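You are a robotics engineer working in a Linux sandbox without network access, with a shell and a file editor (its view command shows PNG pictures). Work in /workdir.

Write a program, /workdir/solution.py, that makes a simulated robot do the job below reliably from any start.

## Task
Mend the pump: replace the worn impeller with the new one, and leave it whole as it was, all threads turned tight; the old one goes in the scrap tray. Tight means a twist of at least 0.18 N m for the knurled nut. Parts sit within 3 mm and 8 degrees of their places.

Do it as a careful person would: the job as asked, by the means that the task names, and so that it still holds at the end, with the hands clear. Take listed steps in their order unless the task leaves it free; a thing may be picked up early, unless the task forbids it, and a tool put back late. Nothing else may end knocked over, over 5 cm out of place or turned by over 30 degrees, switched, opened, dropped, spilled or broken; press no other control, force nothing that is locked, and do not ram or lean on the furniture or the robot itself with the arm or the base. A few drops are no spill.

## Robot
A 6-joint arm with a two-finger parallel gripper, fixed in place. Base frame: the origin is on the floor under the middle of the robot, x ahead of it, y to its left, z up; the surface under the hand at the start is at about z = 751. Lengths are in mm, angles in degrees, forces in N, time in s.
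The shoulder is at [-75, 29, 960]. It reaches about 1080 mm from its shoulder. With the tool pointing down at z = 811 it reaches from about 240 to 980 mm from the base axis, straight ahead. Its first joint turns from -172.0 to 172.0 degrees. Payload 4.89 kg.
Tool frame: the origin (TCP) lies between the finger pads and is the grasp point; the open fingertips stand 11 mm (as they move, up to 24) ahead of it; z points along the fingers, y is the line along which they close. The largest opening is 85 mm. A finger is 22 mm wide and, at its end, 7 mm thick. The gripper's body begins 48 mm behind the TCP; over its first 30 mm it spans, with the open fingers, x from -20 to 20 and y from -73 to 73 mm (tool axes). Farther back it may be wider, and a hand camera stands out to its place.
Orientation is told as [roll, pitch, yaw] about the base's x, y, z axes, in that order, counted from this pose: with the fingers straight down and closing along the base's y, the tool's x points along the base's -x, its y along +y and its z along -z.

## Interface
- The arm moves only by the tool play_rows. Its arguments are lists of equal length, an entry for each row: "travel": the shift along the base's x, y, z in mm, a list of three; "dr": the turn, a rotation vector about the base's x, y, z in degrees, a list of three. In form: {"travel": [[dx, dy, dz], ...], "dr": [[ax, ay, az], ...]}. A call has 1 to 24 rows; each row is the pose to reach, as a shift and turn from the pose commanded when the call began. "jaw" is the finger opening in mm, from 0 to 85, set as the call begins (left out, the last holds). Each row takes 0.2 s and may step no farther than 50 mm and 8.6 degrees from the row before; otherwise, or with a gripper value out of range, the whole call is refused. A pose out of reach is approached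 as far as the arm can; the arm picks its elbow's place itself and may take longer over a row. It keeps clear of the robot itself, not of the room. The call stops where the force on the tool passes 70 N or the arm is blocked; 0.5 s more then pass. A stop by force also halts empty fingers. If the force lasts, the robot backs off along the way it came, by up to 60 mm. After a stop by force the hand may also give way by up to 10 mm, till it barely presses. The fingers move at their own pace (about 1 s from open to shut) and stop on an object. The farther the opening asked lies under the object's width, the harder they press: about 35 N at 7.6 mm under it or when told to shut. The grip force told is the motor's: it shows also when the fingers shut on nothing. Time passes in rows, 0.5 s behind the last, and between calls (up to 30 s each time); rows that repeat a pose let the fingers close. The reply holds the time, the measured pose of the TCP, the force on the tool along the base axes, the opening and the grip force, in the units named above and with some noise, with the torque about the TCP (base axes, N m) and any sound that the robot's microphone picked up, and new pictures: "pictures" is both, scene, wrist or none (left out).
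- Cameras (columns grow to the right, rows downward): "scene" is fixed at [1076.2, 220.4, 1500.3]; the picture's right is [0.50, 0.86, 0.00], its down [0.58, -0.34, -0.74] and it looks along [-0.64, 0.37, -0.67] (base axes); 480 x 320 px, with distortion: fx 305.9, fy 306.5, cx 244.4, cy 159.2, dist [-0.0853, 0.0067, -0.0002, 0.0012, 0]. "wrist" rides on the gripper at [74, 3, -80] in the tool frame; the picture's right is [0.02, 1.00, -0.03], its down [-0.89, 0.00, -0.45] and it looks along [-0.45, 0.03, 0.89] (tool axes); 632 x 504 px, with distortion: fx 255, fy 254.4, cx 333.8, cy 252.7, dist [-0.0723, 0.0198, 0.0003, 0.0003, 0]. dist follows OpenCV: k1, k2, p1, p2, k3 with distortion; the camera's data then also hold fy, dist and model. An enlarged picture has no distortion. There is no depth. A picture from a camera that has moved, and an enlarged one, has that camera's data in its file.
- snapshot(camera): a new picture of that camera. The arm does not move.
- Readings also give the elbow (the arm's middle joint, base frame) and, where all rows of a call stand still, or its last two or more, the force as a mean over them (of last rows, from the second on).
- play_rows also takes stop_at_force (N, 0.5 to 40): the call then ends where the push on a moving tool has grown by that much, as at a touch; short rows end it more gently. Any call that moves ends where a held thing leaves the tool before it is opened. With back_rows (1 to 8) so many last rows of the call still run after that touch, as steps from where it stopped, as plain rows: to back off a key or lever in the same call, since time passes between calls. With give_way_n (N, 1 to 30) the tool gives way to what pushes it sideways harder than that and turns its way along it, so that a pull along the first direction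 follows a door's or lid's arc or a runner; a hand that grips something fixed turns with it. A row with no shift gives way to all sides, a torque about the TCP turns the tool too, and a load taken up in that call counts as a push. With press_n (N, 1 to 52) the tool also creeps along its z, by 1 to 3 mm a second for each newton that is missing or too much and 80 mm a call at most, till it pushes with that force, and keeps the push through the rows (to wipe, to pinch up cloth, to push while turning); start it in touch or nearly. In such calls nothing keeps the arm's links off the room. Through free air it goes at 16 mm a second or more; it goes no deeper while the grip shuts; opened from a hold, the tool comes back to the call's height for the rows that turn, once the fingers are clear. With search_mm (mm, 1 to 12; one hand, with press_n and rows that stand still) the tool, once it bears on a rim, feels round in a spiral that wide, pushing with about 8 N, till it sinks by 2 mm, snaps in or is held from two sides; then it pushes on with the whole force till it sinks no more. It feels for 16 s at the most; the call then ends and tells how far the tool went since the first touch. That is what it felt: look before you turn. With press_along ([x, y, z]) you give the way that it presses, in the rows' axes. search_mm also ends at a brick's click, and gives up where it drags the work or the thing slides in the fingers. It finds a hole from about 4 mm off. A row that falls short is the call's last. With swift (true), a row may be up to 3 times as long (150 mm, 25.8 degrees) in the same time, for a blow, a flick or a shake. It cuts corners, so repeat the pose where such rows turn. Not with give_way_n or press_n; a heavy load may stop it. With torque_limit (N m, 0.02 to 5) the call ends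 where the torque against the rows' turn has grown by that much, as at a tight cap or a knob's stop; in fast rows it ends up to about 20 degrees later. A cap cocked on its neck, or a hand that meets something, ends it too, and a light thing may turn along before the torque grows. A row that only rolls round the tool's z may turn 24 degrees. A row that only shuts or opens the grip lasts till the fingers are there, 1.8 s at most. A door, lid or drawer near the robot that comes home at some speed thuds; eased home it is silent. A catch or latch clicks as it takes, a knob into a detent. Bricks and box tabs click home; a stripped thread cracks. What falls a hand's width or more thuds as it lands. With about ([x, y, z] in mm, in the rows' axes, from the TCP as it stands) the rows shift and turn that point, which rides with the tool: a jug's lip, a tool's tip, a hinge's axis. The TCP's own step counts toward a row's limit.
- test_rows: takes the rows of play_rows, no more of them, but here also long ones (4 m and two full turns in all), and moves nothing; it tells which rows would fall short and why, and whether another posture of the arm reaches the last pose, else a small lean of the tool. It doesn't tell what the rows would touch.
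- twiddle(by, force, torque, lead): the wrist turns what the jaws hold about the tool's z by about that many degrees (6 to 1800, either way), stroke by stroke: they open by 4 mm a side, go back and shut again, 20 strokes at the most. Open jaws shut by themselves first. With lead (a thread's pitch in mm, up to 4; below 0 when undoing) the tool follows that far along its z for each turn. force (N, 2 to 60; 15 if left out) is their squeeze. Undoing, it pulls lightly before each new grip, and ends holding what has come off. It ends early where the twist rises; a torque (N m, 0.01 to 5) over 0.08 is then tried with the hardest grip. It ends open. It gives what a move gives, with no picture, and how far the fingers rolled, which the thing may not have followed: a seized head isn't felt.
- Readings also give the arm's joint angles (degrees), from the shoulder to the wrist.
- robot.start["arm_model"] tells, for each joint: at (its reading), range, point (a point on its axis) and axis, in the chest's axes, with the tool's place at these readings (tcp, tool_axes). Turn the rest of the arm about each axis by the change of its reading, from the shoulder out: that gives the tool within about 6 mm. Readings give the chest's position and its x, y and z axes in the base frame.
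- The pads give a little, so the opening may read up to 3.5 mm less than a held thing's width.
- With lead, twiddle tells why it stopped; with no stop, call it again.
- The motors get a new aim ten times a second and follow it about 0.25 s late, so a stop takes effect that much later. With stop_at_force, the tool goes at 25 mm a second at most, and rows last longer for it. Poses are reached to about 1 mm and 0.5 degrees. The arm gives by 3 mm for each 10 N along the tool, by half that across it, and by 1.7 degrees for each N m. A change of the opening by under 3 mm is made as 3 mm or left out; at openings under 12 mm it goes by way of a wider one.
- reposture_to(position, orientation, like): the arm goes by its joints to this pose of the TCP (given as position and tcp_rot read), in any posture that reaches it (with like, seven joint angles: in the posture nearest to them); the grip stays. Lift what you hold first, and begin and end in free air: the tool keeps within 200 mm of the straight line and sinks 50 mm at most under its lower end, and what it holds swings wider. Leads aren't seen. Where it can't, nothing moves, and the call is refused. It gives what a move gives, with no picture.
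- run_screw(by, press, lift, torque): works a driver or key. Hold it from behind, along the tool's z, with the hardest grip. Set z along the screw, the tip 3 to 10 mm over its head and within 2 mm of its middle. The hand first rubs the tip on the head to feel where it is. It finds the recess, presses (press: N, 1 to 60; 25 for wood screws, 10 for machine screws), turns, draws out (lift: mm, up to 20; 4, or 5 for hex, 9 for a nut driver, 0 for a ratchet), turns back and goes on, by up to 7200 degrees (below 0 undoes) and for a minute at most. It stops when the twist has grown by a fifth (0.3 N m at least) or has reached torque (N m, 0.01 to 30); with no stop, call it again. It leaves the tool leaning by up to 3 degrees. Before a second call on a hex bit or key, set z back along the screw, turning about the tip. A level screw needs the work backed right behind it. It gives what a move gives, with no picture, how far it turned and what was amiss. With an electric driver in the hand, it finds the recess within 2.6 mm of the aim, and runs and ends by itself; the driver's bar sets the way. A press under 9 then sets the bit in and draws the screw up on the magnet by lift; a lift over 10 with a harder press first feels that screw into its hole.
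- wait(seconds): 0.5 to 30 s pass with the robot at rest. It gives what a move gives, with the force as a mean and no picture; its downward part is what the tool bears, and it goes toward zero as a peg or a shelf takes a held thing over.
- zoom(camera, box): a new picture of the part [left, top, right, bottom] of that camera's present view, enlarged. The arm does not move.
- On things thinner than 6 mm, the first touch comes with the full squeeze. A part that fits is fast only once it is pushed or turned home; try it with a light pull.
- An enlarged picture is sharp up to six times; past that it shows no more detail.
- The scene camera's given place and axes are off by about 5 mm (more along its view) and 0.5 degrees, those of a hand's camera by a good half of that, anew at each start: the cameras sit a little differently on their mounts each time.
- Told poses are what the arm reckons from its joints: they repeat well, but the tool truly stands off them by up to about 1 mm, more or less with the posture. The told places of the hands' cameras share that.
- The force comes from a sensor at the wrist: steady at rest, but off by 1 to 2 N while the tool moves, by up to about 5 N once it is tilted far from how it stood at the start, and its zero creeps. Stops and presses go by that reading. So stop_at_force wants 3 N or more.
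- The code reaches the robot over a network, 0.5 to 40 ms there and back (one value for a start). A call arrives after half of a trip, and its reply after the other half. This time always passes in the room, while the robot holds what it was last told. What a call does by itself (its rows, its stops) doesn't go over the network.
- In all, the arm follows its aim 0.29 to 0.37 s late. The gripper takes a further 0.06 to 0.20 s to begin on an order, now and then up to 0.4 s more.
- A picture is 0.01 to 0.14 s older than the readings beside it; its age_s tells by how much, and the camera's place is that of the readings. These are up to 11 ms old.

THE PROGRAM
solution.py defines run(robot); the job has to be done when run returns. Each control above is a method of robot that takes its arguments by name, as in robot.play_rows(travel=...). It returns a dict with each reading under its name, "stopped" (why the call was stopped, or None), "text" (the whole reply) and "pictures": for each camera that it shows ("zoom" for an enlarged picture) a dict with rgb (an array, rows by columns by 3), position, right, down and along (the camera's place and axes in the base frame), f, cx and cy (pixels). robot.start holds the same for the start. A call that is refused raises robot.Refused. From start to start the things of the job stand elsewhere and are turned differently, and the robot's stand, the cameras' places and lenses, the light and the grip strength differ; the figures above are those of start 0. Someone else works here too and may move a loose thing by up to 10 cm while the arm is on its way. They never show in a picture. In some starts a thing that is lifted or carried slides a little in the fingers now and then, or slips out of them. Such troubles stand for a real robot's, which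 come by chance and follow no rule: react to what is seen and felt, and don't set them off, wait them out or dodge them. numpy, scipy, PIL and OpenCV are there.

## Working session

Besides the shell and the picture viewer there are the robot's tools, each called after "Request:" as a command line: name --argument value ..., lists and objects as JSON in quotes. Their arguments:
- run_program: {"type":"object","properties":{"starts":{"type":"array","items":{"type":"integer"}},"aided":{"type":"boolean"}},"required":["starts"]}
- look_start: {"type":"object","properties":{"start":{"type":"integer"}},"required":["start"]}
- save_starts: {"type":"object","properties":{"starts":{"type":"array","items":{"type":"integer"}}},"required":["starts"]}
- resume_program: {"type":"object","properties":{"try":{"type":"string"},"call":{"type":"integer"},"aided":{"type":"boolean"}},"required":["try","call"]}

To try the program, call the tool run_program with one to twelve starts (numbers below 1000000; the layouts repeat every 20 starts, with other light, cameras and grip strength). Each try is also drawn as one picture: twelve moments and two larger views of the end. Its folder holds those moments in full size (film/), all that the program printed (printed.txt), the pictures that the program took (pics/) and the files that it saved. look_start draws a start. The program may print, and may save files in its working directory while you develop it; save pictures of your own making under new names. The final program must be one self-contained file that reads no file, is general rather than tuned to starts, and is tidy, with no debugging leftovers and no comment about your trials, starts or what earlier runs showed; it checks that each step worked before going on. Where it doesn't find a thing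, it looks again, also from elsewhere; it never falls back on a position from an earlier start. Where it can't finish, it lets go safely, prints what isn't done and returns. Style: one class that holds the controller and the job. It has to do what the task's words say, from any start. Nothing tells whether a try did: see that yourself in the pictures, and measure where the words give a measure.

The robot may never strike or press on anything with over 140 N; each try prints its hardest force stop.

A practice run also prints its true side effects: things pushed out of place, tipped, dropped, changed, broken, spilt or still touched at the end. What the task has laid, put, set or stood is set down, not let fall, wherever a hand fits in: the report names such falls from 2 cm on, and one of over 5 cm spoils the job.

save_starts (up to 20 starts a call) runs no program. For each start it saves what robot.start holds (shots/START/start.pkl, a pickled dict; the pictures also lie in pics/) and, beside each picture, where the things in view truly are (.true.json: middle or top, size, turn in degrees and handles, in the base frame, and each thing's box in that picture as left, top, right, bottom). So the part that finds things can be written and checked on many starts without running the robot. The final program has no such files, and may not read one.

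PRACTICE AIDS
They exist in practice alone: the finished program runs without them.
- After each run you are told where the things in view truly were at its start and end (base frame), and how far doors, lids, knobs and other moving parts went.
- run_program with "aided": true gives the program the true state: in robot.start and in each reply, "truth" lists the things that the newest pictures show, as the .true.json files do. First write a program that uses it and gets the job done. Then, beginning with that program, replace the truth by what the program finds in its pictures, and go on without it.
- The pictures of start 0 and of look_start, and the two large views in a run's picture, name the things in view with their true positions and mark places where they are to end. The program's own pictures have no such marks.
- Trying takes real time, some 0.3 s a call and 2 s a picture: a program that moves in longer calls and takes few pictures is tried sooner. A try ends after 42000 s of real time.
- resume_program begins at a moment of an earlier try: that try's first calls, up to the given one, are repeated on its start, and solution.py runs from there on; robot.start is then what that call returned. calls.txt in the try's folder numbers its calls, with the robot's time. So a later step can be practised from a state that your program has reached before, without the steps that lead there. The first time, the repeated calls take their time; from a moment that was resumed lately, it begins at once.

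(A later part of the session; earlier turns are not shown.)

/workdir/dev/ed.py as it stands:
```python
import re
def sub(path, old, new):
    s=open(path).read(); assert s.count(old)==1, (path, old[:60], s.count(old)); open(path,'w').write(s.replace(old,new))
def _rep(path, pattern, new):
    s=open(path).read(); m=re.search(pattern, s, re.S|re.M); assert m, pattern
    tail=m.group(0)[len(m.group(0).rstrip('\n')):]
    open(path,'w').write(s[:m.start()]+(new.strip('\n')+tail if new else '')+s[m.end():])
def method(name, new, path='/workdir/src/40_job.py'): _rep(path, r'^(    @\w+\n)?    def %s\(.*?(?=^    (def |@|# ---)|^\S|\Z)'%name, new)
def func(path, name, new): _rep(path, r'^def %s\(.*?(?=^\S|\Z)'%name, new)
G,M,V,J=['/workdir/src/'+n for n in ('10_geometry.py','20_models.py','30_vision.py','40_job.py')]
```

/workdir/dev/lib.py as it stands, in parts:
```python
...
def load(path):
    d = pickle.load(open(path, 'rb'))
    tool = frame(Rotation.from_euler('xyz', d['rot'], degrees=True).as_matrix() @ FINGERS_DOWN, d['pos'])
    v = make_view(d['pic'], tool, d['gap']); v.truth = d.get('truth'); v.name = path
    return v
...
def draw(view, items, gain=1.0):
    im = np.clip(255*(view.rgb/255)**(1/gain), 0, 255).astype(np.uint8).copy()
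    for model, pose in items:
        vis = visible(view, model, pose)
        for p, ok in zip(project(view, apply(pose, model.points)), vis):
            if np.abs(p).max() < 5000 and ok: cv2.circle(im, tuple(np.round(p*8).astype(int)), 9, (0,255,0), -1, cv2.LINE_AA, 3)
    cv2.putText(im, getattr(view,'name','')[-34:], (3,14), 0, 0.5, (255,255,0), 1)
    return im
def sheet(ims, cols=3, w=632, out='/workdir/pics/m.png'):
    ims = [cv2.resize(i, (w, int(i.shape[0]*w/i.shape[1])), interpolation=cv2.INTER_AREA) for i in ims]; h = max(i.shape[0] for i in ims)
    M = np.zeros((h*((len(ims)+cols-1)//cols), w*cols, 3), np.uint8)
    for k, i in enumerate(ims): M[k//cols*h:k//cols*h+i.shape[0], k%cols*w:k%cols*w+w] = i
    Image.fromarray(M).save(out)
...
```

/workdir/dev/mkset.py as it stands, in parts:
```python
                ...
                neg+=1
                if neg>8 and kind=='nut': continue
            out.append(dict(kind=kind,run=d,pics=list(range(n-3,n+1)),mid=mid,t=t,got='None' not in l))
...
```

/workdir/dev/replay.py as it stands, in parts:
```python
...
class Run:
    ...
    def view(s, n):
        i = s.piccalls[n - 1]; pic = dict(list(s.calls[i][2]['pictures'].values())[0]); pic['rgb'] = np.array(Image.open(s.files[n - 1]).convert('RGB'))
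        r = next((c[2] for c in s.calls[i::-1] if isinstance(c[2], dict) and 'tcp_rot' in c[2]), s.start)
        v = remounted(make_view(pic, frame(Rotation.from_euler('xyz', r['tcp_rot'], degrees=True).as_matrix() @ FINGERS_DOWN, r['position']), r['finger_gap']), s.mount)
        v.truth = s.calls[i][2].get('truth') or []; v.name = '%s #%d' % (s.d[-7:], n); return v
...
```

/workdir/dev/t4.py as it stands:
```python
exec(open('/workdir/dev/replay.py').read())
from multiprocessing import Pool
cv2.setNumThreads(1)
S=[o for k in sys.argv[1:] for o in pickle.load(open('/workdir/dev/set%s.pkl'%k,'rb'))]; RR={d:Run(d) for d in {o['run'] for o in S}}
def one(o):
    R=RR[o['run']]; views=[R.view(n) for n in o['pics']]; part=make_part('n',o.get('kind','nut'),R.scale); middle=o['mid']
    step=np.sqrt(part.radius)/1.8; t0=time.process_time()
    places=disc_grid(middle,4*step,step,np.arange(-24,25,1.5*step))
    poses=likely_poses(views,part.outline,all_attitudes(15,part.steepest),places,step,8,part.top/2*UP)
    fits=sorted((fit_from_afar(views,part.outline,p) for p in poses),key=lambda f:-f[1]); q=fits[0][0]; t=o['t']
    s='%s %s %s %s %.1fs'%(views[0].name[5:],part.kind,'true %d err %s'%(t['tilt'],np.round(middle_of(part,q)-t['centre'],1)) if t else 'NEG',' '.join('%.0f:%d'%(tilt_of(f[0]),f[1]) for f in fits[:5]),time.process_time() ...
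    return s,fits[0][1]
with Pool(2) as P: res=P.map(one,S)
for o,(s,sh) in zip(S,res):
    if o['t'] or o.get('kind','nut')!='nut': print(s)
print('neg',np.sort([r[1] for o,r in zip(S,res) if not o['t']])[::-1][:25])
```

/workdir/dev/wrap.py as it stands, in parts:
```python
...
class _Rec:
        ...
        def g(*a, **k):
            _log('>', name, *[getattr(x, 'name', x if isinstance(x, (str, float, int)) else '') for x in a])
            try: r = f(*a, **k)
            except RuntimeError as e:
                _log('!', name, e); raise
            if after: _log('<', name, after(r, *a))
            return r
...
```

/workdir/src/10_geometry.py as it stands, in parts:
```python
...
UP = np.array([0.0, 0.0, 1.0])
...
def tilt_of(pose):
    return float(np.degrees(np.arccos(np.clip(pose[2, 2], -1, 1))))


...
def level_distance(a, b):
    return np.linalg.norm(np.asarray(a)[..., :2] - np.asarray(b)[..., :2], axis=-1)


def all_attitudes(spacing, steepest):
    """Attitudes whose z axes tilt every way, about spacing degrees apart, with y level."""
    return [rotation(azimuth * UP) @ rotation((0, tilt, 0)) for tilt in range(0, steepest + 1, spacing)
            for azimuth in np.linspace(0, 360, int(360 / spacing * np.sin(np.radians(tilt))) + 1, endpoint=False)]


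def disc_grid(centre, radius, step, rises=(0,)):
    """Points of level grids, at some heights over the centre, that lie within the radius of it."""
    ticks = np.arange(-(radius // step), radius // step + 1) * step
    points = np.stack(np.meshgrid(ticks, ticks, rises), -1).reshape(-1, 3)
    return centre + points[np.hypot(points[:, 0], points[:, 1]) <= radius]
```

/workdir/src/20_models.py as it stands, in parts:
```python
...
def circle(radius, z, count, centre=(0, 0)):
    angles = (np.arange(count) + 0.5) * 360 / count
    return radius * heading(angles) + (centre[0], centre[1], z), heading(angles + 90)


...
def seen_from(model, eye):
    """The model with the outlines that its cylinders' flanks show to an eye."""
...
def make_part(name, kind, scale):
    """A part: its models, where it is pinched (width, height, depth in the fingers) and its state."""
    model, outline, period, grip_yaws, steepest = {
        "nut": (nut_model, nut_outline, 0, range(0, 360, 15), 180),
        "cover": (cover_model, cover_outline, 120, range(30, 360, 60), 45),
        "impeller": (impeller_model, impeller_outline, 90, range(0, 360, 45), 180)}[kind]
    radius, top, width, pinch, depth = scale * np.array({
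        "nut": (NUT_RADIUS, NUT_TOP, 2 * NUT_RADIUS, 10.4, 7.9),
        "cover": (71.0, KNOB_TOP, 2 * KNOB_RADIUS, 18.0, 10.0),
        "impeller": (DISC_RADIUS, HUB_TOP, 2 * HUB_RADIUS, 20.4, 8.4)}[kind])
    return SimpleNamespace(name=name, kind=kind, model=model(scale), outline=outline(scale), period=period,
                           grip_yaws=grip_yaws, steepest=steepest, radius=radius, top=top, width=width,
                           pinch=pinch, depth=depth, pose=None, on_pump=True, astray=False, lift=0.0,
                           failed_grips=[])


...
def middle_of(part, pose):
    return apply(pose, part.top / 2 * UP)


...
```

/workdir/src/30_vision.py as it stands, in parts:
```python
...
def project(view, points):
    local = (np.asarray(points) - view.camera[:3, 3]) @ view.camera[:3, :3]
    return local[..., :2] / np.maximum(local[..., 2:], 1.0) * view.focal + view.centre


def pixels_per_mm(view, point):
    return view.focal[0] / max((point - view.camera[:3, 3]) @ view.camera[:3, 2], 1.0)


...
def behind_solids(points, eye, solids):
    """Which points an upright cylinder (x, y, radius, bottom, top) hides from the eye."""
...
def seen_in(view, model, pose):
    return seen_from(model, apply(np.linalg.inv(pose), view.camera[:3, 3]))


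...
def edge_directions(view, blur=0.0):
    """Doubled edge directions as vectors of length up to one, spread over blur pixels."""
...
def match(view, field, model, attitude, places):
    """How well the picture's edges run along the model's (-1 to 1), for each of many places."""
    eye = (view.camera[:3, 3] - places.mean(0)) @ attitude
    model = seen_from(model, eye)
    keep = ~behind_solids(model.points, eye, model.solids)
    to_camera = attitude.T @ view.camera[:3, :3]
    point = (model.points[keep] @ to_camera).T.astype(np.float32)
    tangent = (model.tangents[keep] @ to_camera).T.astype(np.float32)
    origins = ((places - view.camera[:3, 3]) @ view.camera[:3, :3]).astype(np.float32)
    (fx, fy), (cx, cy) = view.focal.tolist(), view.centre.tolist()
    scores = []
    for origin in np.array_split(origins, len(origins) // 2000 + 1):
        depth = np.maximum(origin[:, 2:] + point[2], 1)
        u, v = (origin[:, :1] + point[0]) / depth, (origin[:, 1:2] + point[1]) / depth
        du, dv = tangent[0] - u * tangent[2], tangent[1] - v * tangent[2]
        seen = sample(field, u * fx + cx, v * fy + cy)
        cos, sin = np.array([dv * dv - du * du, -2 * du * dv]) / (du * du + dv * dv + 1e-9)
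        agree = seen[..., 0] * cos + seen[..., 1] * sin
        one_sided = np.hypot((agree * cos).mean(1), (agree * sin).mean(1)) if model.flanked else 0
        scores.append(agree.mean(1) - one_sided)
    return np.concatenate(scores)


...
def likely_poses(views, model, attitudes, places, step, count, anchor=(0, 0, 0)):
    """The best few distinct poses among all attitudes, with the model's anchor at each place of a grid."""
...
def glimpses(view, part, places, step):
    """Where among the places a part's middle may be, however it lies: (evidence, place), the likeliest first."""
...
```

```bash
cd /workdir && sed -n 1036,1072p runs/018_start41/log.txt | cut -c1-250; cat > /tmp/a.py <<'E'
exec(open('/workdir/dev/replay.py').read())
R=Run('/workdir/runs/018_start41')
n=0; pics=[]
for i,l in enumerate(R.L[:1073]):
    m=re.match(r'  c\d+ \w+ pic (\d+)',l)
    if m and i>1036: pics.append(int(m[1]))
print(pics)
sheet([draw(R.view(n),[],1.2) for n in pics],2)
E
python3 /tmp/a.py
```

```text
< choose_grip (240, 80, 0, 0)
  c604 t 932.2 1 [0. 0. 0.] [0. 0. 0.] {'jaw': 43.01785879368152} -> [545.7, 477.6, 1083.5] [-0.1, -0.2, 33.3] j -0.1 F [0.2, 0.7, -0.6] Tz -0.02 gap 43.7 0.0 
  c605 t 936.0 16 [ -84.9  -85.1 -126.2] [  6.5 -69.3 100.4]  -> [460.7, 392.4, 957.7] [-59.9, -5.1, 148.6] j -113.5 F [2.1, 3.2, 1.4] Tz -0.03 gap 43.7 0.1 
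  c606 t 941.0 22 [  0.1   0.1 -97.6] [-0.   0.1  0. ] {'stop_at_force': 5} -> [460.7, 392.4, 859.6] [-59.8, -5.2, 148.6] j -113.4 F [1.6, 2.8, 1.6] Tz -0.04 gap 43.7 0.1 
  c607 t 943.6 10 [  0.    0.  -44.4] [-0.   0.1  0. ] {'stop_at_force': 5} -> [460.7, 392.2, 814.7] [-59.8, -5.3, 148.6] j -113.4 F [1.2, 2.8, 1.7] Tz -0.09 gap 43.7 0.1 
> sight second nut  4
  c608 t 944.4 1 [0. 0. 0.] [0. 0. 0.]  -> [460.7, 392.2, 814.9] [-59.8, -5.2, 148.6] j -113.4 F [1.4, 2.9, 1.5] Tz -0.08 gap 43.7 0.1 
  c609 zoom pic 107 [293, 207, 398, 291]
    fit pic 107 n 100 [472.32 437.49 773.91] yaw -159.3 tilt 90.4 share 0.76 0.0s
< sight second nut [472.2  438.22 773.58] yaw -159.3 tilt 90.4 ERR [-0.27  0.74 -0.47] yaw -0.0 tilt 90
  c610 t 945.5 2 [ 6.1 13.3 -6.3] [0.1 0.2 0. ]  -> [467.0, 406.2, 808.4] [-59.7, -5.7, 148.6] j -111.7 F [1.4, 3.0, 1.4] Tz -0.09 gap 43.7 0.0 
  c611 t 946.9 4 [ 7.4 13.4 -9.1] [-0.1 -0.3 -0. ] {'stop_at_force': 5} -> [474.0, 419.4, 799.0] [-59.8, -5.2, 148.6] j -110.4 F [1.1, 2.7, 1.2] Tz -0.09 gap 43.7 0.0 
  c612 t 948.3 1 [0. 0. 0.] [0. 0. 0.] {'jaw': 0} -> [474.8, 419.3, 799.4] [-59.8, -5.2, 148.6] j -110.5 F [1.3, 3.1, 0.9] Tz -0.09 gap 0.0 28.6 
  c613 t 949.7 1 [0. 0. 0.] [0. 0. 0.] {'jaw': 43.01785879368152} -> [474.7, 419.2, 799.5] [-59.8, -5.2, 148.6] j -110.5 F [1.1, 3.0, 1.2] Tz -0.11 gap 43.7 0.0 
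! grasp the second nut is not between the fingers
! pick_up the second nut is not between the fingers
! retrieve the second nut is not between the fingers
> back_off
  c614 t 953.5 16 [  0.    0.  157.8] [0. 0. 0.]  -> [474.2, 419.6, 957.1] [-59.8, -5.2, 148.6] j -110.5 F [1.2, 3.0, 0.5] Tz -0.11 gap 43.7 0.1 
> retrieve second nut
> search second nut
  c615 t 954.9 1 [0. 0. 0.] [0. 0. 0.] {'jaw': 85.0} -> [474.4, 419.6, 957.8] [-59.8, -5.2, 148.6] j -110.5 F [1.0, 2.8, 0.8] Tz -0.13 gap 85.3 0.0 
  c616 t 958.7 16 [ 88.9 105.2 125. ] [ -8.   68.9 -98.5]  -> [563.0, 524.0, 1083.0] [0.2, 0.0, 35.6] j -0.1 F [0.3, 0.7, -0.9] Tz -0.02 gap 85.3 0.1 
> likely_places second nut 
  c617 t 959.5 1 [0. 0. 0.] [0. 0. 0.]  -> [563.0, 524.0, 1082.5] [0.2, -0.1, 35.7] j -0.2 F [-0.1, 0.8, -0.7] Tz -0.02 gap 85.3 0.0 
  c618 zoom pic 108 [168, 33, 477, 280]
< likely_places [530.74 501.52 896.36] []
  c619 t 966.8 3 [-57.6 -63.5   0.3] [-0.2 -0.  -1.8]  -> [505.9, 460.9, 1082.2] [0.0, 0.1, 33.6] j 0.3 F [0.7, 0.6, -1.1] Tz -0.02 gap 85.3 0.1 
> likely_places second nut 
  c620 t 967.6 1 [0. 0. 0.] [0. 0. 0.]  -> [505.8, 460.8, 1082.3] [0.0, 0.1, 33.6] j 0.3 F [0.6, 0.7, -0.7] Tz -0.02 gap 85.3 0.1 
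  c621 zoom pic 109 [212, 53, 434, 230]
< likely_places [472.2  438.22 770.35] []
  c622 t 974.8 5 [   4.1 -159.2    0.5] [  0.   -0.1 -14.1]  -> [509.8, 301.7, 1083.2] [0.4, 0.0, 19.6] j -0.2 F [0.3, 0.8, -0.8] Tz -0.02 gap 85.3 0.0 
> likely_places second nut 
  c623 t 975.6 1 [0. 0. 0.] [0. 0. 0.]  -> [509.8, 302.2, 1083.0] [0.2, 0.1, 19.6] j -0.1 F [0.0, 0.8, -0.9] Tz -0.01 gap 85.3 0.1 
  c624 zoom pic 110 [211, 54, 432, 230]
< likely_places [472.2  288.22 770.35] []
[107, 108, 109, 110]
```

View /workdir/pics/m.png

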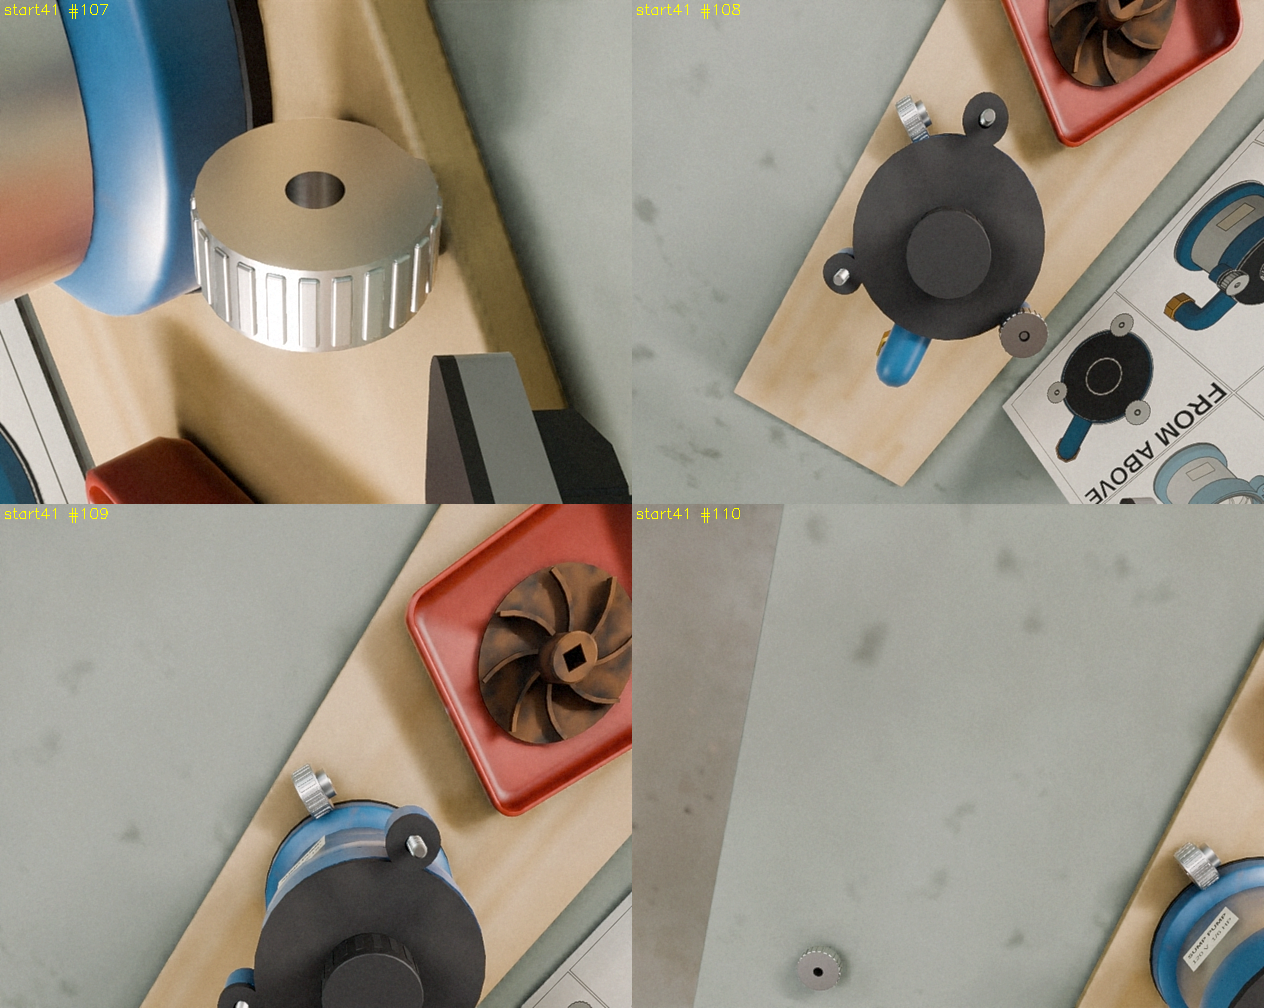

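```bash
cd /workdir && cat > /tmp/a.py <<'E'
exec(open('/workdir/dev/replay.py').read())
R=Run('/workdir/runs/018_start41')
part=make_part('n','nut',R.scale); step=np.sqrt(part.radius)/2.8
for n,c in ((109,[472.2,438.22,770.35]),(108,[530.74,501.52,896.36])):
    view=R.view(n); c=np.array(c); places=disc_grid(c,110,step)
    print([ (t['centre'],t['tilt']) for t in view.truth if 'nut' in t['name']])
    G=glimpses(view,part,places,step); print([(round(g[0]),np.round(g[1])) for g in G[:8]])
    P=likely_poses([view],part.outline,all_attitudes(22,180),places,step,60,part.top/2*UP)
    print([(i,np.round(middle_of(part,p)),round(tilt_of(p))) for i,p in enumerate(P) if level_distance(middle_of(part,p),(484,444))<20])
    print([tuple(np.round(middle_of(part,p))[:2].tolist()) for p in P[:30]])
E
python3 /tmp/a.py
```

```text
[([546.0, 564.0, 891.0], 0), ([487.0, 446.0, 774.0], 90), ([622.0, 241.0, 761.0], 0)]
[(7, array([482., 509., 771.])), (3, array([509., 433., 776.])), (2, array([511., 436., 770.])), (2, array([396., 473., 768.])), (2, array([507., 433., 773.])), (1, array([489., 448., 774.])), (1, array([450., 521., 772.])), (0, array([397., 501., 769.]))]
[(9, array([475., 429., 770.]), 88), (27, array([487., 451., 770.]), 110), (36, array([488., 447., 770.]), 66), (43, array([479., 428., 770.]), 88)]
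[(537.0, 425.0), (435.0, 432.0), (439.0, 432.0), (365.0, 436.0), (458.0, 430.0), (533.0, 425.0), (449.0, 430.0), (429.0, 432.0), (506.0, 430.0), (475.0, 429.0), (527.0, 426.0), (370.0, 436.0), (443.0, 430.0), (546.0, 425.0), (564.0, 424.0), (510.0, 426.0), (379.0, 457.0), (464.0, 430.0), (558.0, 424.0), (420.0, 433.0), (399.0, 476.0), (470.0, 429.0), (523.0, 426.0), (375.0, 434.0), (367.0, 463.0), (372.0, 461.0), (516.0, 426.0), (487.0, 451.0), (424.0, 432.0), (454.0, 429.0)]
[([546.0, 564.0, 891.0], 0), ([487.0, 446.0, 774.0], 90), ([622.0, 241.0, 761.0], 0)]
[(36, array([549., 568., 892.])), (33, array([545., 562., 895.])), (31, array([546., 563., 892.])), (30, array([544., 563., 896.])), (27, array([546., 565., 892.])), (14, array([595., 502., 897.])), (10, array([597., 503., 891.])), (8, array([443., 520., 898.]))]
[]
[(546.0, 565.0), (550.0, 566.0), (603.0, 509.0), (460.0, 586.0), (473.0, 584.0), (571.0, 575.0), (522.0, 580.0), (594.0, 503.0), (468.0, 584.0), (483.0, 583.0), (600.0, 511.0), (514.0, 582.0), (478.0, 584.0), (448.0, 523.0), (460.0, 508.0), (595.0, 508.0), (545.0, 561.0), (529.0, 580.0), (599.0, 509.0), (448.0, 479.0), (462.0, 508.0), (445.0, 474.0), (508.0, 582.0), (546.0, 565.0), (452.0, 534.0), (464.0, 583.0), (566.0, 578.0), (451.0, 484.0), (540.0, 579.0), (455.0, 580.0)]
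```

```bash
cd /workdir && cat > /tmp/a.py <<'E'
exec(open('/workdir/dev/replay.py').read())
R=Run('/workdir/runs/018_start41')
part=make_part('n','nut',R.scale); step=np.sqrt(part.radius)/2.8
view=R.view(109); c=np.array([472.2,438.22,770.35]); places=disc_grid(c,110,step)
print(view.camera[:3,3], pixels_per_mm(view,c), view.grain)
P=likely_poses([view],part.outline,all_attitudes(22,180),places,step,60,part.top/2*UP)
field=edge_directions(view,0.4*step*pixels_per_mm(view,c))
A=all_attitudes(22,180); S=np.array([match(view,field,part.outline,a,places-a@(part.top/2*UP)) for a in A])
print(len(A), np.sort(S.max(1))[::-1][:10], S[:,level_distance(places,(487,447))<4].max())
for k in np.argsort(-S.max(1))[:5]:
    eye=(view.camera[:3,3]-c)@A[k]; m=seen_from(part.outline,eye); print(A[k][:,2], len(m.points), (~behind_solids(m.points,eye,m.solids)).sum())
im=draw(view,[(seen_in(view,part.outline,p),p) for p in P[:12]],1.2)
h=np.zeros(view.rgb.shape,np.uint8)
for p,s in zip(project(view,places),S.max(0)): cv2.circle(h,tuple(np.round(p).astype(int)),3,(int(np.clip(s*800,0,255)),)*3,-1)
sheet([im,h],2)
E
python3 /tmp/a.py
```

```text
[ 432.    417.55 1164.69] 1.8036726593224628 0.0001376058062305674
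91 [0.55 0.45 0.44 0.42 0.42 0.41 0.41 0.41 0.4  0.4 ] 0.4121089
[0.09 1.   0.03] 240 167
[0.45 0.89 0.03] 240 165
[-0.35 -0.6   0.72] 230 115
[ 0.87 -0.36 -0.34] 238 162
[ 0.31  0.31 -0.9 ] 224 154
```

View /workdir/pics/m.png

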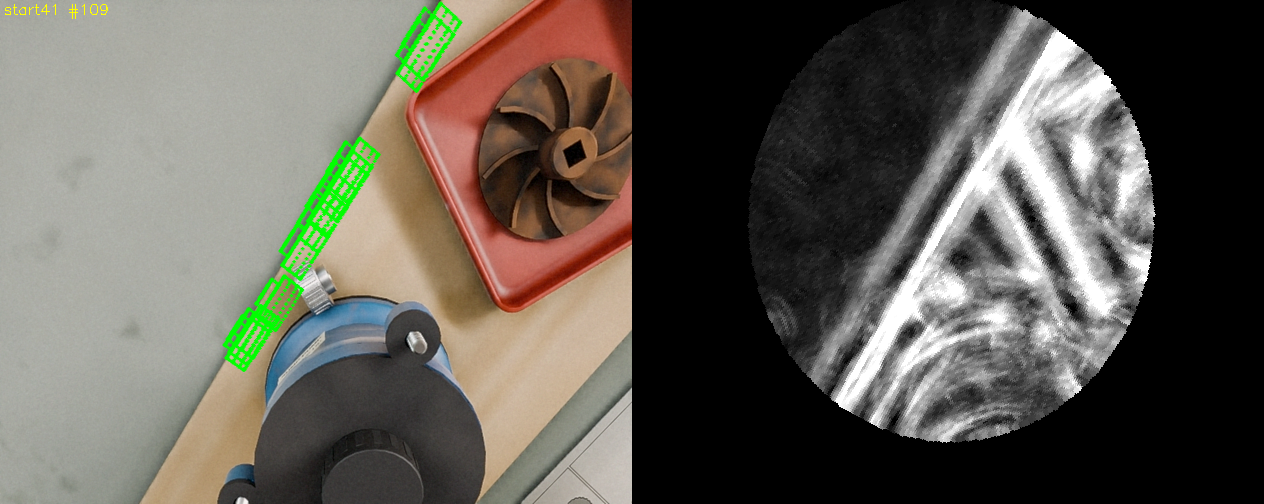

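```bash
cd /workdir && (time python3 dev/t7.py 018 8) 2>&1 | cut -c1-400; cp src/30_vision.py /tmp/v_old.py; python3 - <<'E'
exec(open('/workdir/dev/ed.py').read())
sub(V,"""    eye = (view.camera[:3, 3] - places.mean(0)) @ attitude
    model = seen_from(model, eye)
""","""    eye = (view.camera[:3, 3] - places.mean(0)) @ attitude
    flanked, model = model.flanked, seen_from(model, eye)
""")
sub(V,"if model.flanked else 0","if flanked else 0")
E
(time python3 dev/t7.py 018 8) 2>&1 | cut -c1-400
```

```text
96 89 [ 0.  1.  3.  3. 12. 15. 24. 25. 25. 25. 26. 26. 26. 26. 27. 28. 28. 28. 29. 29. 30. 30. 30. 31. 31. 32. 32. 32. 32. 33. 33. 34. 34. 35. 35. 36. 37. 37. 38. 38. 38. 38. 39. 39. 39. 39. 39. 40. 40.
 41. 41. 42. 43. 43. 43. 44. 44. 45. 45. 45. 45. 46. 46. 46. 46. 46. 47. 47. 47. 49. 49. 49. 49. 49. 50. 50. 50. 50. 51. 51. 52. 52. 53. 55. 56. 56. 57. 60. 61.]
neg [52 44 41 39 37 33 30 29 26 26 23 23 23 22 21 20 20 19 19 17 16 16 15 15 14 14 14 14 14 14 14 14 13 13 13 13 13 12 12 12 12 11 11 11 10 10 10 10  9  9] 4.192718485427084
0 start41 #101 nut 90 4
1 start41 #109 nut 90 4
3 start41 #456 nut 90 4
3 start41 #290 nut 90 4
12 start55 #207 cover 180 -8
15 start57 #39 nut 90 4
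24 start55 #134 cover 180 -8
25 start55 #142 cover 180 -8
25 start49 #79 impeller 8 -6
25 start55 #114 cover 180 -8
26 start52 #41 nut 0 -9
26 start49 #97 impeller 18 0
26 start56 #61 nut 0 -10
26 start55 #208 cover 180 -8
27 start55 #150 cover 180 -8
28 start41 #158 nut 0 -9

real	3m35.980s
user	6m46.300s
sys	0m2.055s
96 89 [23. 24. 24. 25. 25. 25. 26. 26. 27. 28. 28. 30. 30. 31. 31. 31. 31. 32. 32. 32. 32. 33. 33. 34. 35. 35. 36. 36. 36. 37. 37. 38. 38. 38. 38. 39. 39. 39. 39. 39. 40. 41. 41. 41. 42. 42. 43. 43. 43.
 44. 44. 44. 45. 45. 45. 46. 46. 46. 46. 47. 47. 47. 47. 47. 48. 48. 49. 49. 49. 49. 51. 51. 51. 51. 52. 52. 53. 54. 55. 55. 55. 56. 57. 57. 59. 60. 60. 61. 62.]
neg [46 45 42 41 39 36 35 35 33 33 32 32 32 32 30 29 28 28 28 27 27 27 26 26 26 25 25 23 22 22 22 22 22 21 21 21 20 20 20 20 19 19 18 18 17 17 17 17 16 15] 4.058896159156251
23 start52 #34 nut 90 -5
24 start55 #142 cover 180 -8
24 start55 #134 cover 180 -8
25 start55 #114 cover 180 -8
25 start55 #150 cover 180 -8
25 start55 #207 cover 180 -8
26 start52 #41 nut 0 -9
26 start56 #61 nut 0 -10
27 start55 #208 cover 180 -8
28 start52 #55 nut 0 -9
28 start57 #114 nut 0 -5
30 start52 #118 cover 180 -9
30 start49 #26 nut 0 -10
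31 start43 #18 nut 0 -6
31 start57 #90 cover 14 -1
31 start57 #122 nut 0 -10

real	3m27.632s
user	6m34.579s
sys	0m0.973s
```

```bash
cd /workdir && python3 - <<'E'
import re
s=open('/workdir/dev/mkset.py').read().replace("if neg>8 and kind=='nut': continue","if neg>6 and kind=='nut' and 'None' in l: continue")
open('/workdir/dev/mkset.py','w').write(s)
s=open('/workdir/dev/t4.py').read().replace("if o['t'] or o.get('kind','nut')!='nut': print(s)","if o['t'] or o.get('kind','nut')!='nut' or sh>18: print(s, np.round(o['mid']), o['pics'][0])")
open('/workdir/dev/t4.py','w').write(s)
E
python3 dev/mkset.py 018; sed -i 's/range(30, 360, 60), 45)/range(30, 360, 60), 180)/' src/20_models.py; time python3 dev/t4.py 018 | cut -c1-200
```

```text
101 51multiprocessing.pool.RemoteTraceback: 
"""
Traceback (most recent call last):
  File "/workdir/dev/t4.py", line 10, in one
    fits=sorted((fit_from_afar(views,part.outline,p) for p in poses),key=lambda f:-f[1]); q=fits[0][0]; t=o['t']
                                                                                            ~~~~^^^
IndexError: list index out of range
"""

The above exception was the direct cause of the following exception:

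Traceback (most recent call last):
  File "/workdir/dev/t4.py", line 13, in <module>
    with Pool(2) as P: res=P.map(one,S)
                           ~~~~~^^^^^^^
IndexError: list index out of range

real	1m36.058s
user	2m47.092s
sys	0m0.749s
```

```bash
cd /workdir && sed -i 's/key=lambda f:-f\[1\]); q=/key=lambda f:-f[1]) or [(np.eye(4),0)]; q=/' dev/t4.py; time python3 dev/t4.py 018 | cut -c1-200
```

```text
41 #10 impeller true 0 err [ 0.3 -0.1 -2.1] 0:52 1:52 1:51 0:51 180:38 1.4s [743. 427. 777.] 10
41 #24 nut true 180 err [ 0.9 -0.  -1.6] 180:57 180:53 180:53 179:53 1:33 2.1s [474. 456. 773.] 24
41 #31 nut true 90 err [ 0.9  0.2 -1.6] 91:68 90:48 90:48 90:48 90:48 2.1s [635. 317. 772.] 31
41 #52 impeller true 8 err [-0.4  0.5 -0.3] 8:50 8:49 8:48 172:33 172:32 1.5s [502. 525. 895.] 52
41 #70 impeller true 7 err [ 0.2 -0.2 -1.6] 7:49 7:49 3:24 167:22 166:21 1.4s [528. 500. 904.] 70
41 #103 nut true 90 err [ 0.7  0.5 -1.3] 90:69 90:69 90:68 90:46 90:34 2.1s [484. 437. 781.] 103
41 #132 nut NEG 85:21 70:16 84:15 121:11 137:11 2.0s [343. 585. 769.] 132
41 #191 nut NEG 96:26 116:20 81:20 108:20 70:16 2.0s [144. 788. 772.] 191
43 #10 impeller true 0 err [0.3 0.  1.5] 0:46 0:43 180:32 180:32 174:23 1.3s [688. 646. 783.] 10
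43 #19 nut true 0 err [ 0.8 -0.2  0.6] 0:50 0:49 1:48 2:47 6:40 2.1s [476. 661. 914.] 19
43 #36 nut true 0 err [-0.  -0.3  1.3] 0:44 1:44 1:43 1:43 2:39 2.1s [364. 448. 775.] 36
43 #49 nut true 90 err [0.5 0.1 0.3] 90:62 92:49 91:47 58:14 15:12 2.0s [622. 430. 772.] 49
43 #73 impeller true 8 err [0.2 0.4 1.1] 8:47 8:46 8:45 172:36 172:27 1.2s [522. 625. 916.] 73
43 #92 cover NEG 28:11 14:8 16:8 30:8 168:7 1.1s [522. 628. 911.] 92
43 #96 cover NEG 29:10 12:10 29:8 164:7 153:6 1.1s [497. 642. 914.] 96
43 #100 cover NEG 27:11 168:6 153:5 29:4 3:3 1.0s [498. 604. 919.] 100
43 #105 cover NEG 171:5 165:5 164:4 150:3 148:3 1.0s [513. 635. 790.] 105
43 #110 cover true 5 err [-6.1 -9.1  0.3] 5:35 5:34 5:33 176:23 175:21 1.1s [549. 513. 781.] 110
43 #126 nut true 90 err [ 1.  -0.2  0.6] 90:59 100:26 150:15 34:13 75:12 2.0s [390. 458. 775.] 126
43 #132 nut true 90 err [0.1 0.3 1.3] 91:63 91:61 91:61 89:46 89:46 2.0s [377. 461. 784.] 132
43 #138 nut true 0 err [ 0.6 -0.5  1.9] 0:44 1:44 1:44 1:44 2:37 1.9s [346. 443. 777.] 138
47 #10 impeller true 0 err [-0.1 -1.2 -0.2] 0:47 0:47 180:34 180:31 12:29 1.2s [642. 656. 781.] 10
47 #35 nut NEG 116:33 29:31 28:29 31:29 45:28 2.0s [390. 858. 779.] 35
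47 #44 nut NEG 150:30 29:29 27:29 29:28 30:27 1.9s [400. 859. 770.] 44
49 #10 impeller true 0 err [-0.6 -0.8  1.6] 1:41 1:41 1:41 180:29 180:29 1.3s [  52. -862.  774.] 10
49 #41 nut NEG 32:24 30:21 30:21 145:18 146:18 2.0s [ 396. -846.  770.] 41
49 #60 nut true 0 err [-0.1 -1.1 -0. ] 1:50 1:50 1:50 1:49 179:37 2.1s [ 216. -658.  898.] 60
49 #81 impeller true 8 err [ 0.  -0.3 -0.5] 8:46 8:46 171:33 176:25 165:19 1.4s [ 222. -717.  898.] 81
49 #99 impeller true 18 err [ 0.1 -0.6 -0.3] 18:41 18:39 18:39 17:34 163:29 1.3s [ 185. -746.  899.] 99
49 #118 cover true 0 err [-7.7  6.4  0.7] 1:39 180:23 170:20 165:16 6:14 1.1s [  25. -640.  762.] 118
49 #132 nut true 0 err [-0.6 -0.5  0.3] 0:48 3:45 3:44 4:41 176:28 2.0s [ 250. -734.  899.] 132
49 #156 nut NEG 178:46 178:45 178:45 167:32 166:30 1.9s [ 124. -680.  768.] 156
49 #194 nut true 90 err [-0.3 -1.3 -0.7] 93:54 93:54 92:53 92:53 93:51 2.0s [  63. -600.  766.] 194
52 #10 impeller true 0 err [ 0.3 -0.2  0.5] 0:52 0:50 2:41 180:33 180:33 1.3s [730. 565. 780.] 10
52 #28 nut true 180 err [ 0.3 -0.6 -0.5] 180:65 180:64 180:63 169:38 0:35 2.1s [554. 443. 767.] 28
52 #35 nut true 90 err [-0.   0.2 -1.3] 90:72 99:35 99:35 46:14 21:14 2.3s [647. 444. 771.] 35
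52 #49 nut NEG 180:67 180:66 180:64 180:64 180:63 2.3s [578. 510. 774.] 49
52 #56 nut true 90 err [ 0.3 -0.4 -1.2] 90:67 90:66 90:66 90:43 137:26 2.1s [630. 355. 789.] 56
52 #67 cover NEG 0:19 30:13 169:8 154:8 29:7 1.1s [486. 606. 899.] 67
52 #71 cover NEG 29:14 29:13 172:10 155:9 154:9 1.1s [480. 628. 899.] 71
52 #75 cover NEG 28:13 169:13 16:12 155:10 139:9 1.1s [499. 617. 896.] 75
52 #80 cover NEG 152:6 159:4 133:4 166:3 156:2 1.1s [491. 646. 782.] 80
52 #86 cover true 180 err [-5.5  8.1 -0.2] 180:27 180:26 180:26 0:25 178:24 1.1s [559. 423. 795.] 86
52 #95 impeller true 8 err [ 0.2 -0.4  0.6] 8:51 8:50 8:50 172:37 172:35 1.3s [468. 631. 896.] 95
52 #120 cover true 180 err [-5.5  8.2 -0.2] 180:26 180:26 180:26 180:25 0:25 1.1s [560. 423. 797.] 120
55 #10 impeller true 0 err [0.8 0.3 0.7] 1:50 1:50 180:35 180:35 143:24 1.3s [799. 457. 781.] 10
55 #30 nut true 90 err [0.2 0.8 1.2] 90:75 60:24 133:19 31:14 32:14 2.0s [688. 363. 774.] 30
55 #53 impeller NEG 171:15 168:13 167:12 16:11 13:10 1.3s [590. 492. 911.] 53
55 #64 impeller NEG 141:15 137:13 30:13 141:12 142:9 1.3s [837. 653. 774.] 64
55 #71 impeller NEG 90:7 102:5 107:5 108:5 89:5 1.3s [643. 889. 781.] 71
55 #85 impeller true 0 err [0.4 0.4 1. ] 1:50 1:49 1:49 180:36 180:36 1.4s [895. 347. 773.] 85
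55 #101 cover NEG 170:14 30:13 32:9 153:9 153:8 1.1s [604. 495. 898.] 101
55 #105 cover NEG 31:14 157:8 166:8 154:6 30:6 1.1s [578. 484. 909.] 105
55 #110 cover NEG 169:7 162:7 167:6 162:5 169:5 1.1s [605. 502. 780.] 110
55 #115 cover true 180 err [-1.3 11.5  0.5] 180:25 180:23 0:23 172:11 166:7 1.1s [540. 272. 798.] 115
55 #120 cover NEG 163:4 144:3 167:3 174:3 150:3 1.1s [448. 549. 781.] 120
55 #124 cover NEG 167:5 165:3 167:2 166:2 148:2 1.1s [460. 525. 779.] 124
55 #180 cover NEG 164:6 168:3 160:3 168:3 171:3 1.1s [626. 484. 776.] 180
55 #191 cover NEG 173:11 168:7 150:5 167:4 147:4 1.1s [595. 495. 782.] 191
55 #242 cover NEG 16:12 15:8 166:7 29:7 148:5 1.1s [604. 508. 911.] 242
55 #246 cover NEG 171:15 29:11 139:10 29:9 14:8 1.1s [600. 484. 904.] 246
55 #283 cover true 180 err [-1.1 11.2  0.6] 180:25 180:23 173:18 2:17 5:15 1.1s [527. 259. 789.] 283
55 #298 cover NEG 179:12 165:9 166:6 165:6 156:5 1.1s [604. 494. 771.] 298
55 #307 cover NEG 172:16 17:12 28:9 17:6 15:6 1.1s [610. 497. 912.] 307
55 #315 cover NEG 173:15 11:13 31:9 14:9 30:6 1.1s [593. 480. 914.] 315
56 #10 impeller true 0 err [ 0.3 -0.1  0.5] 0:61 0:61 180:43 180:43 180:43 1.3s [ 596. -397.  769.] 10
56 #18 nut true 0 err [ 0.4  0.8 -0. ] 1:49 1:48 0:48 1:48 0:47 2.1s [ 666. -147.  888.] 18
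56 #33 nut true 90 err [ 0.4  0.4 -0.9] 90:64 90:63 78:23 118:20 76:18 2.0s [ 577. -232.  759.] 33
56 #48 nut true 90 err [-0.3  0.1  0. ] 91:55 89:43 89:40 89:36 87:36 2.0s [ 578. -218.  778.] 48
56 #55 nut true 90 err [ 0.7  0.2 -0.8] 90:66 90:65 90:47 26:11 56:10 2.0s [ 570. -231.  775.] 55
56 #62 nut true 90 err [-0.2  4.8  1.3] 90:54 90:52 133:21 162:18 43:15 2.0s [ 396. -322.  776.] 62
56 #79 impeller true 3 err [0.5 0.1 0.8] 3:54 2:36 6:26 170:23 167:20 1.3s [ 601. -164.  898.] 79
56 #97 impeller true 8 err [0.2 0.  0.4] 8:53 8:53 172:38 172:38 172:38 1.3s [ 606. -180.  892.] 97
56 #134 nut true 0 err [-0.  -0.4  0.9] 0:53 0:52 0:52 0:52 0:50 2.0s [ 398. -324.  762.] 134
57 #10 impeller true 0 err [ 0.1 -0.5  1.2] 0:48 0:45 180:33 180:33 7:25 1.3s [889. 500. 777.] 10
57 #30 nut NEG 74:18 103:16 160:11 57:11 161:10 2.1s [621. 720. 771.] 30
57 #40 nut true 90 err [0.3 0.3 0.3] 90:61 90:59 41:12 34:10 31:9 2.1s [578. 452. 771.] 40
57 #61 impeller true 8 err [0.1 0.2 0.6] 8:51 8:51 7:40 172:36 172:35 1.3s [614. 556. 888.] 61
57 #92 cover true 14 err [-3.2 -9.5 -1.7] 14:37 14:37 167:25 166:23 22:15 1.1s [638. 516. 897.] 92
57 #116 nut true 90 err [0.1 0.4 0.4] 90:69 89:45 168:16 63:13 26:12 2.1s [558. 458. 780.] 116
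57 #123 nut true 0 err [ 0.7 -0.7  0.8] 1:47 1:47 1:47 2:44 2:37 2.1s [674. 347. 766.] 123
57 #138 nut true 0 err [ 0.  -0.6  0.5] 1:50 0:50 1:50 1:50 1:50 2.0s [693. 461. 774.] 138
neg [67.68 46.39 33.89 30.45 26.54 24.98 21.75 19.71 18.74 16.74 16.18 15.79 15.64 15.61 15.04 14.73 14.61 14.56 14.25 13.99 13.29 12.91 12.88 12.62 12.41]
real	1m32.304s
user	2m58.449s
sys	0m0.919s
```

```bash
cd /workdir && python3 dev/t4.py 014 017 | cut -c1-200 | grep -E "true|neg" | awk '{split($0,a,"] "); print $3, $5, a[2]}' | awk '{split($3,b,":"); print $1, $2, b[2]}' | sort -k1,1 -k3,3n | awk '{c[$1]++; if (c[$1]<=8) print}'; grep -n -E "out of reach|blocked|robot itself|own body" runs/018_start49/log.txt | cut -c1-420 | head; python3 - <<'E'
import pickle
r=pickle.load(open('/workdir/runs/018_start49/rec.pkl','rb'))
for i,c in enumerate(r['calls']):
    if isinstance(c[2],dict) and ('out of reach' in c[2].get('text','') ): print(i+1,c[2]['joint angles'],c[2]['elbow'],[l for l in c[2]['text'].split('\n') if 'reach' in l])
print(min(c[2]['joint angles'][0] for c in r['calls'] if isinstance(c[2],dict) and 'joint angles' in c[2]))
E
```

```text
22.67 18.84 
cover 0 33
cover 0 37
cover 14 39
cover 16 41
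impeller 142 23
impeller 142 29
impeller 0 41
impeller 18 41
impeller 18 43
impeller 0 45
impeller 0 45
impeller 0 45
nut 90 21
nut 90 30
nut 0 41
nut 90 41
nut 0 43
nut 0 45
nut 0 46
nut 0 46
1444:  c837 t 1310.5 16 [ -24.3   91.9 -123.9] [  25.3  -48.9 -108.2]  -> [98.8, -687.5, 990.3] [12.0, 34.5, -171.9] j 63.4 F [0.1, 0.1, 2.2] Tz 0.01 gap 43.2 0.1 out of reach, approached as far as the arm can: row 12 (row 12: the arm would meet the robot's body; short by 6.0 mm and 5.0 degrees)
1490:  c859 t 1352.1 10 [ -18.7   88.9 -123. ] [-34.9 -17.7  61.9]  -> [100.4, -679.1, 975.4] [4.3, -31.0, -44.4] j -62.6 F [0.5, 0.3, 1.9] Tz -0.02 gap 43.2 0.1 out of reach, approached as far as the arm can: row 9 (row 9: the arm would meet the robot's body; short by 11.0 mm and 5.0 degrees)
1593:  c911 t 1454.7 16 [ -21.2   96.5 -124.4] [  20.7  -52.2 -112.5]  -> [101.5, -688.8, 995.2] [15.3, 31.8, -169.2] j 63.0 F [-0.1, 0.3, 1.0] Tz -0.01 gap 43.2 0.0 out of reach, approached as far as the arm can: row 11 (row 11: the arm would meet the robot's body; short by 3.0 mm and 2.0 degrees)
1640:  c934 t 1501.4 22 [  0.3  -0.  -96.3] [ 0.1 -0.2  0. ] {'stop_at_force': 5} -> [107.7, -645.7, 945.2] [0.0, 47.2, 114.0] j 147.7 F [1.5, 1.3, 1.4] Tz -0.12 gap 43.2 0.0 out of reach, approached as far as the arm can: row 3 (row 3: the arm would meet the robot's body; short by 4.0 mm and 0.0 degrees)
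837 [-110.4, 26.2, 0.0, 85.7, 106.2, 54.1, 63.4] [1.0, -177.9, 1341.1] ["out of reach, approached as far as the arm can: row 12 (row 12: the arm would meet the robot's body; short by 6.0 mm and 5.0 degrees)"]
859 [-108.5, 21.1, 0.0, 98.2, 129.7, 60.4, -62.6] [18.0, -147.0, 1355.9] ["out of reach, approached as far as the arm can: row 9 (row 9: the arm would meet the robot's body; short by 11.0 mm and 5.0 degrees)"]
911 [-109.8, 24.9, 0.0, 87.2, 109.9, 55.1, 63.0] [5.9, -171.1, 1345.0] ["out of reach, approached as far as the arm can: row 11 (row 11: the arm would meet the robot's body; short by 3.0 mm and 2.0 degrees)"]
934 [-109.0, 20.4, 0.0, 122.1, 180.9, 60.0, 147.7] [18.0, -142.0, 1357.9] ["out of reach, approached as far as the arm can: row 3 (row 3: the arm would meet the robot's body; short by 4.0 mm and 0.0 degrees)"]
-112.2
```

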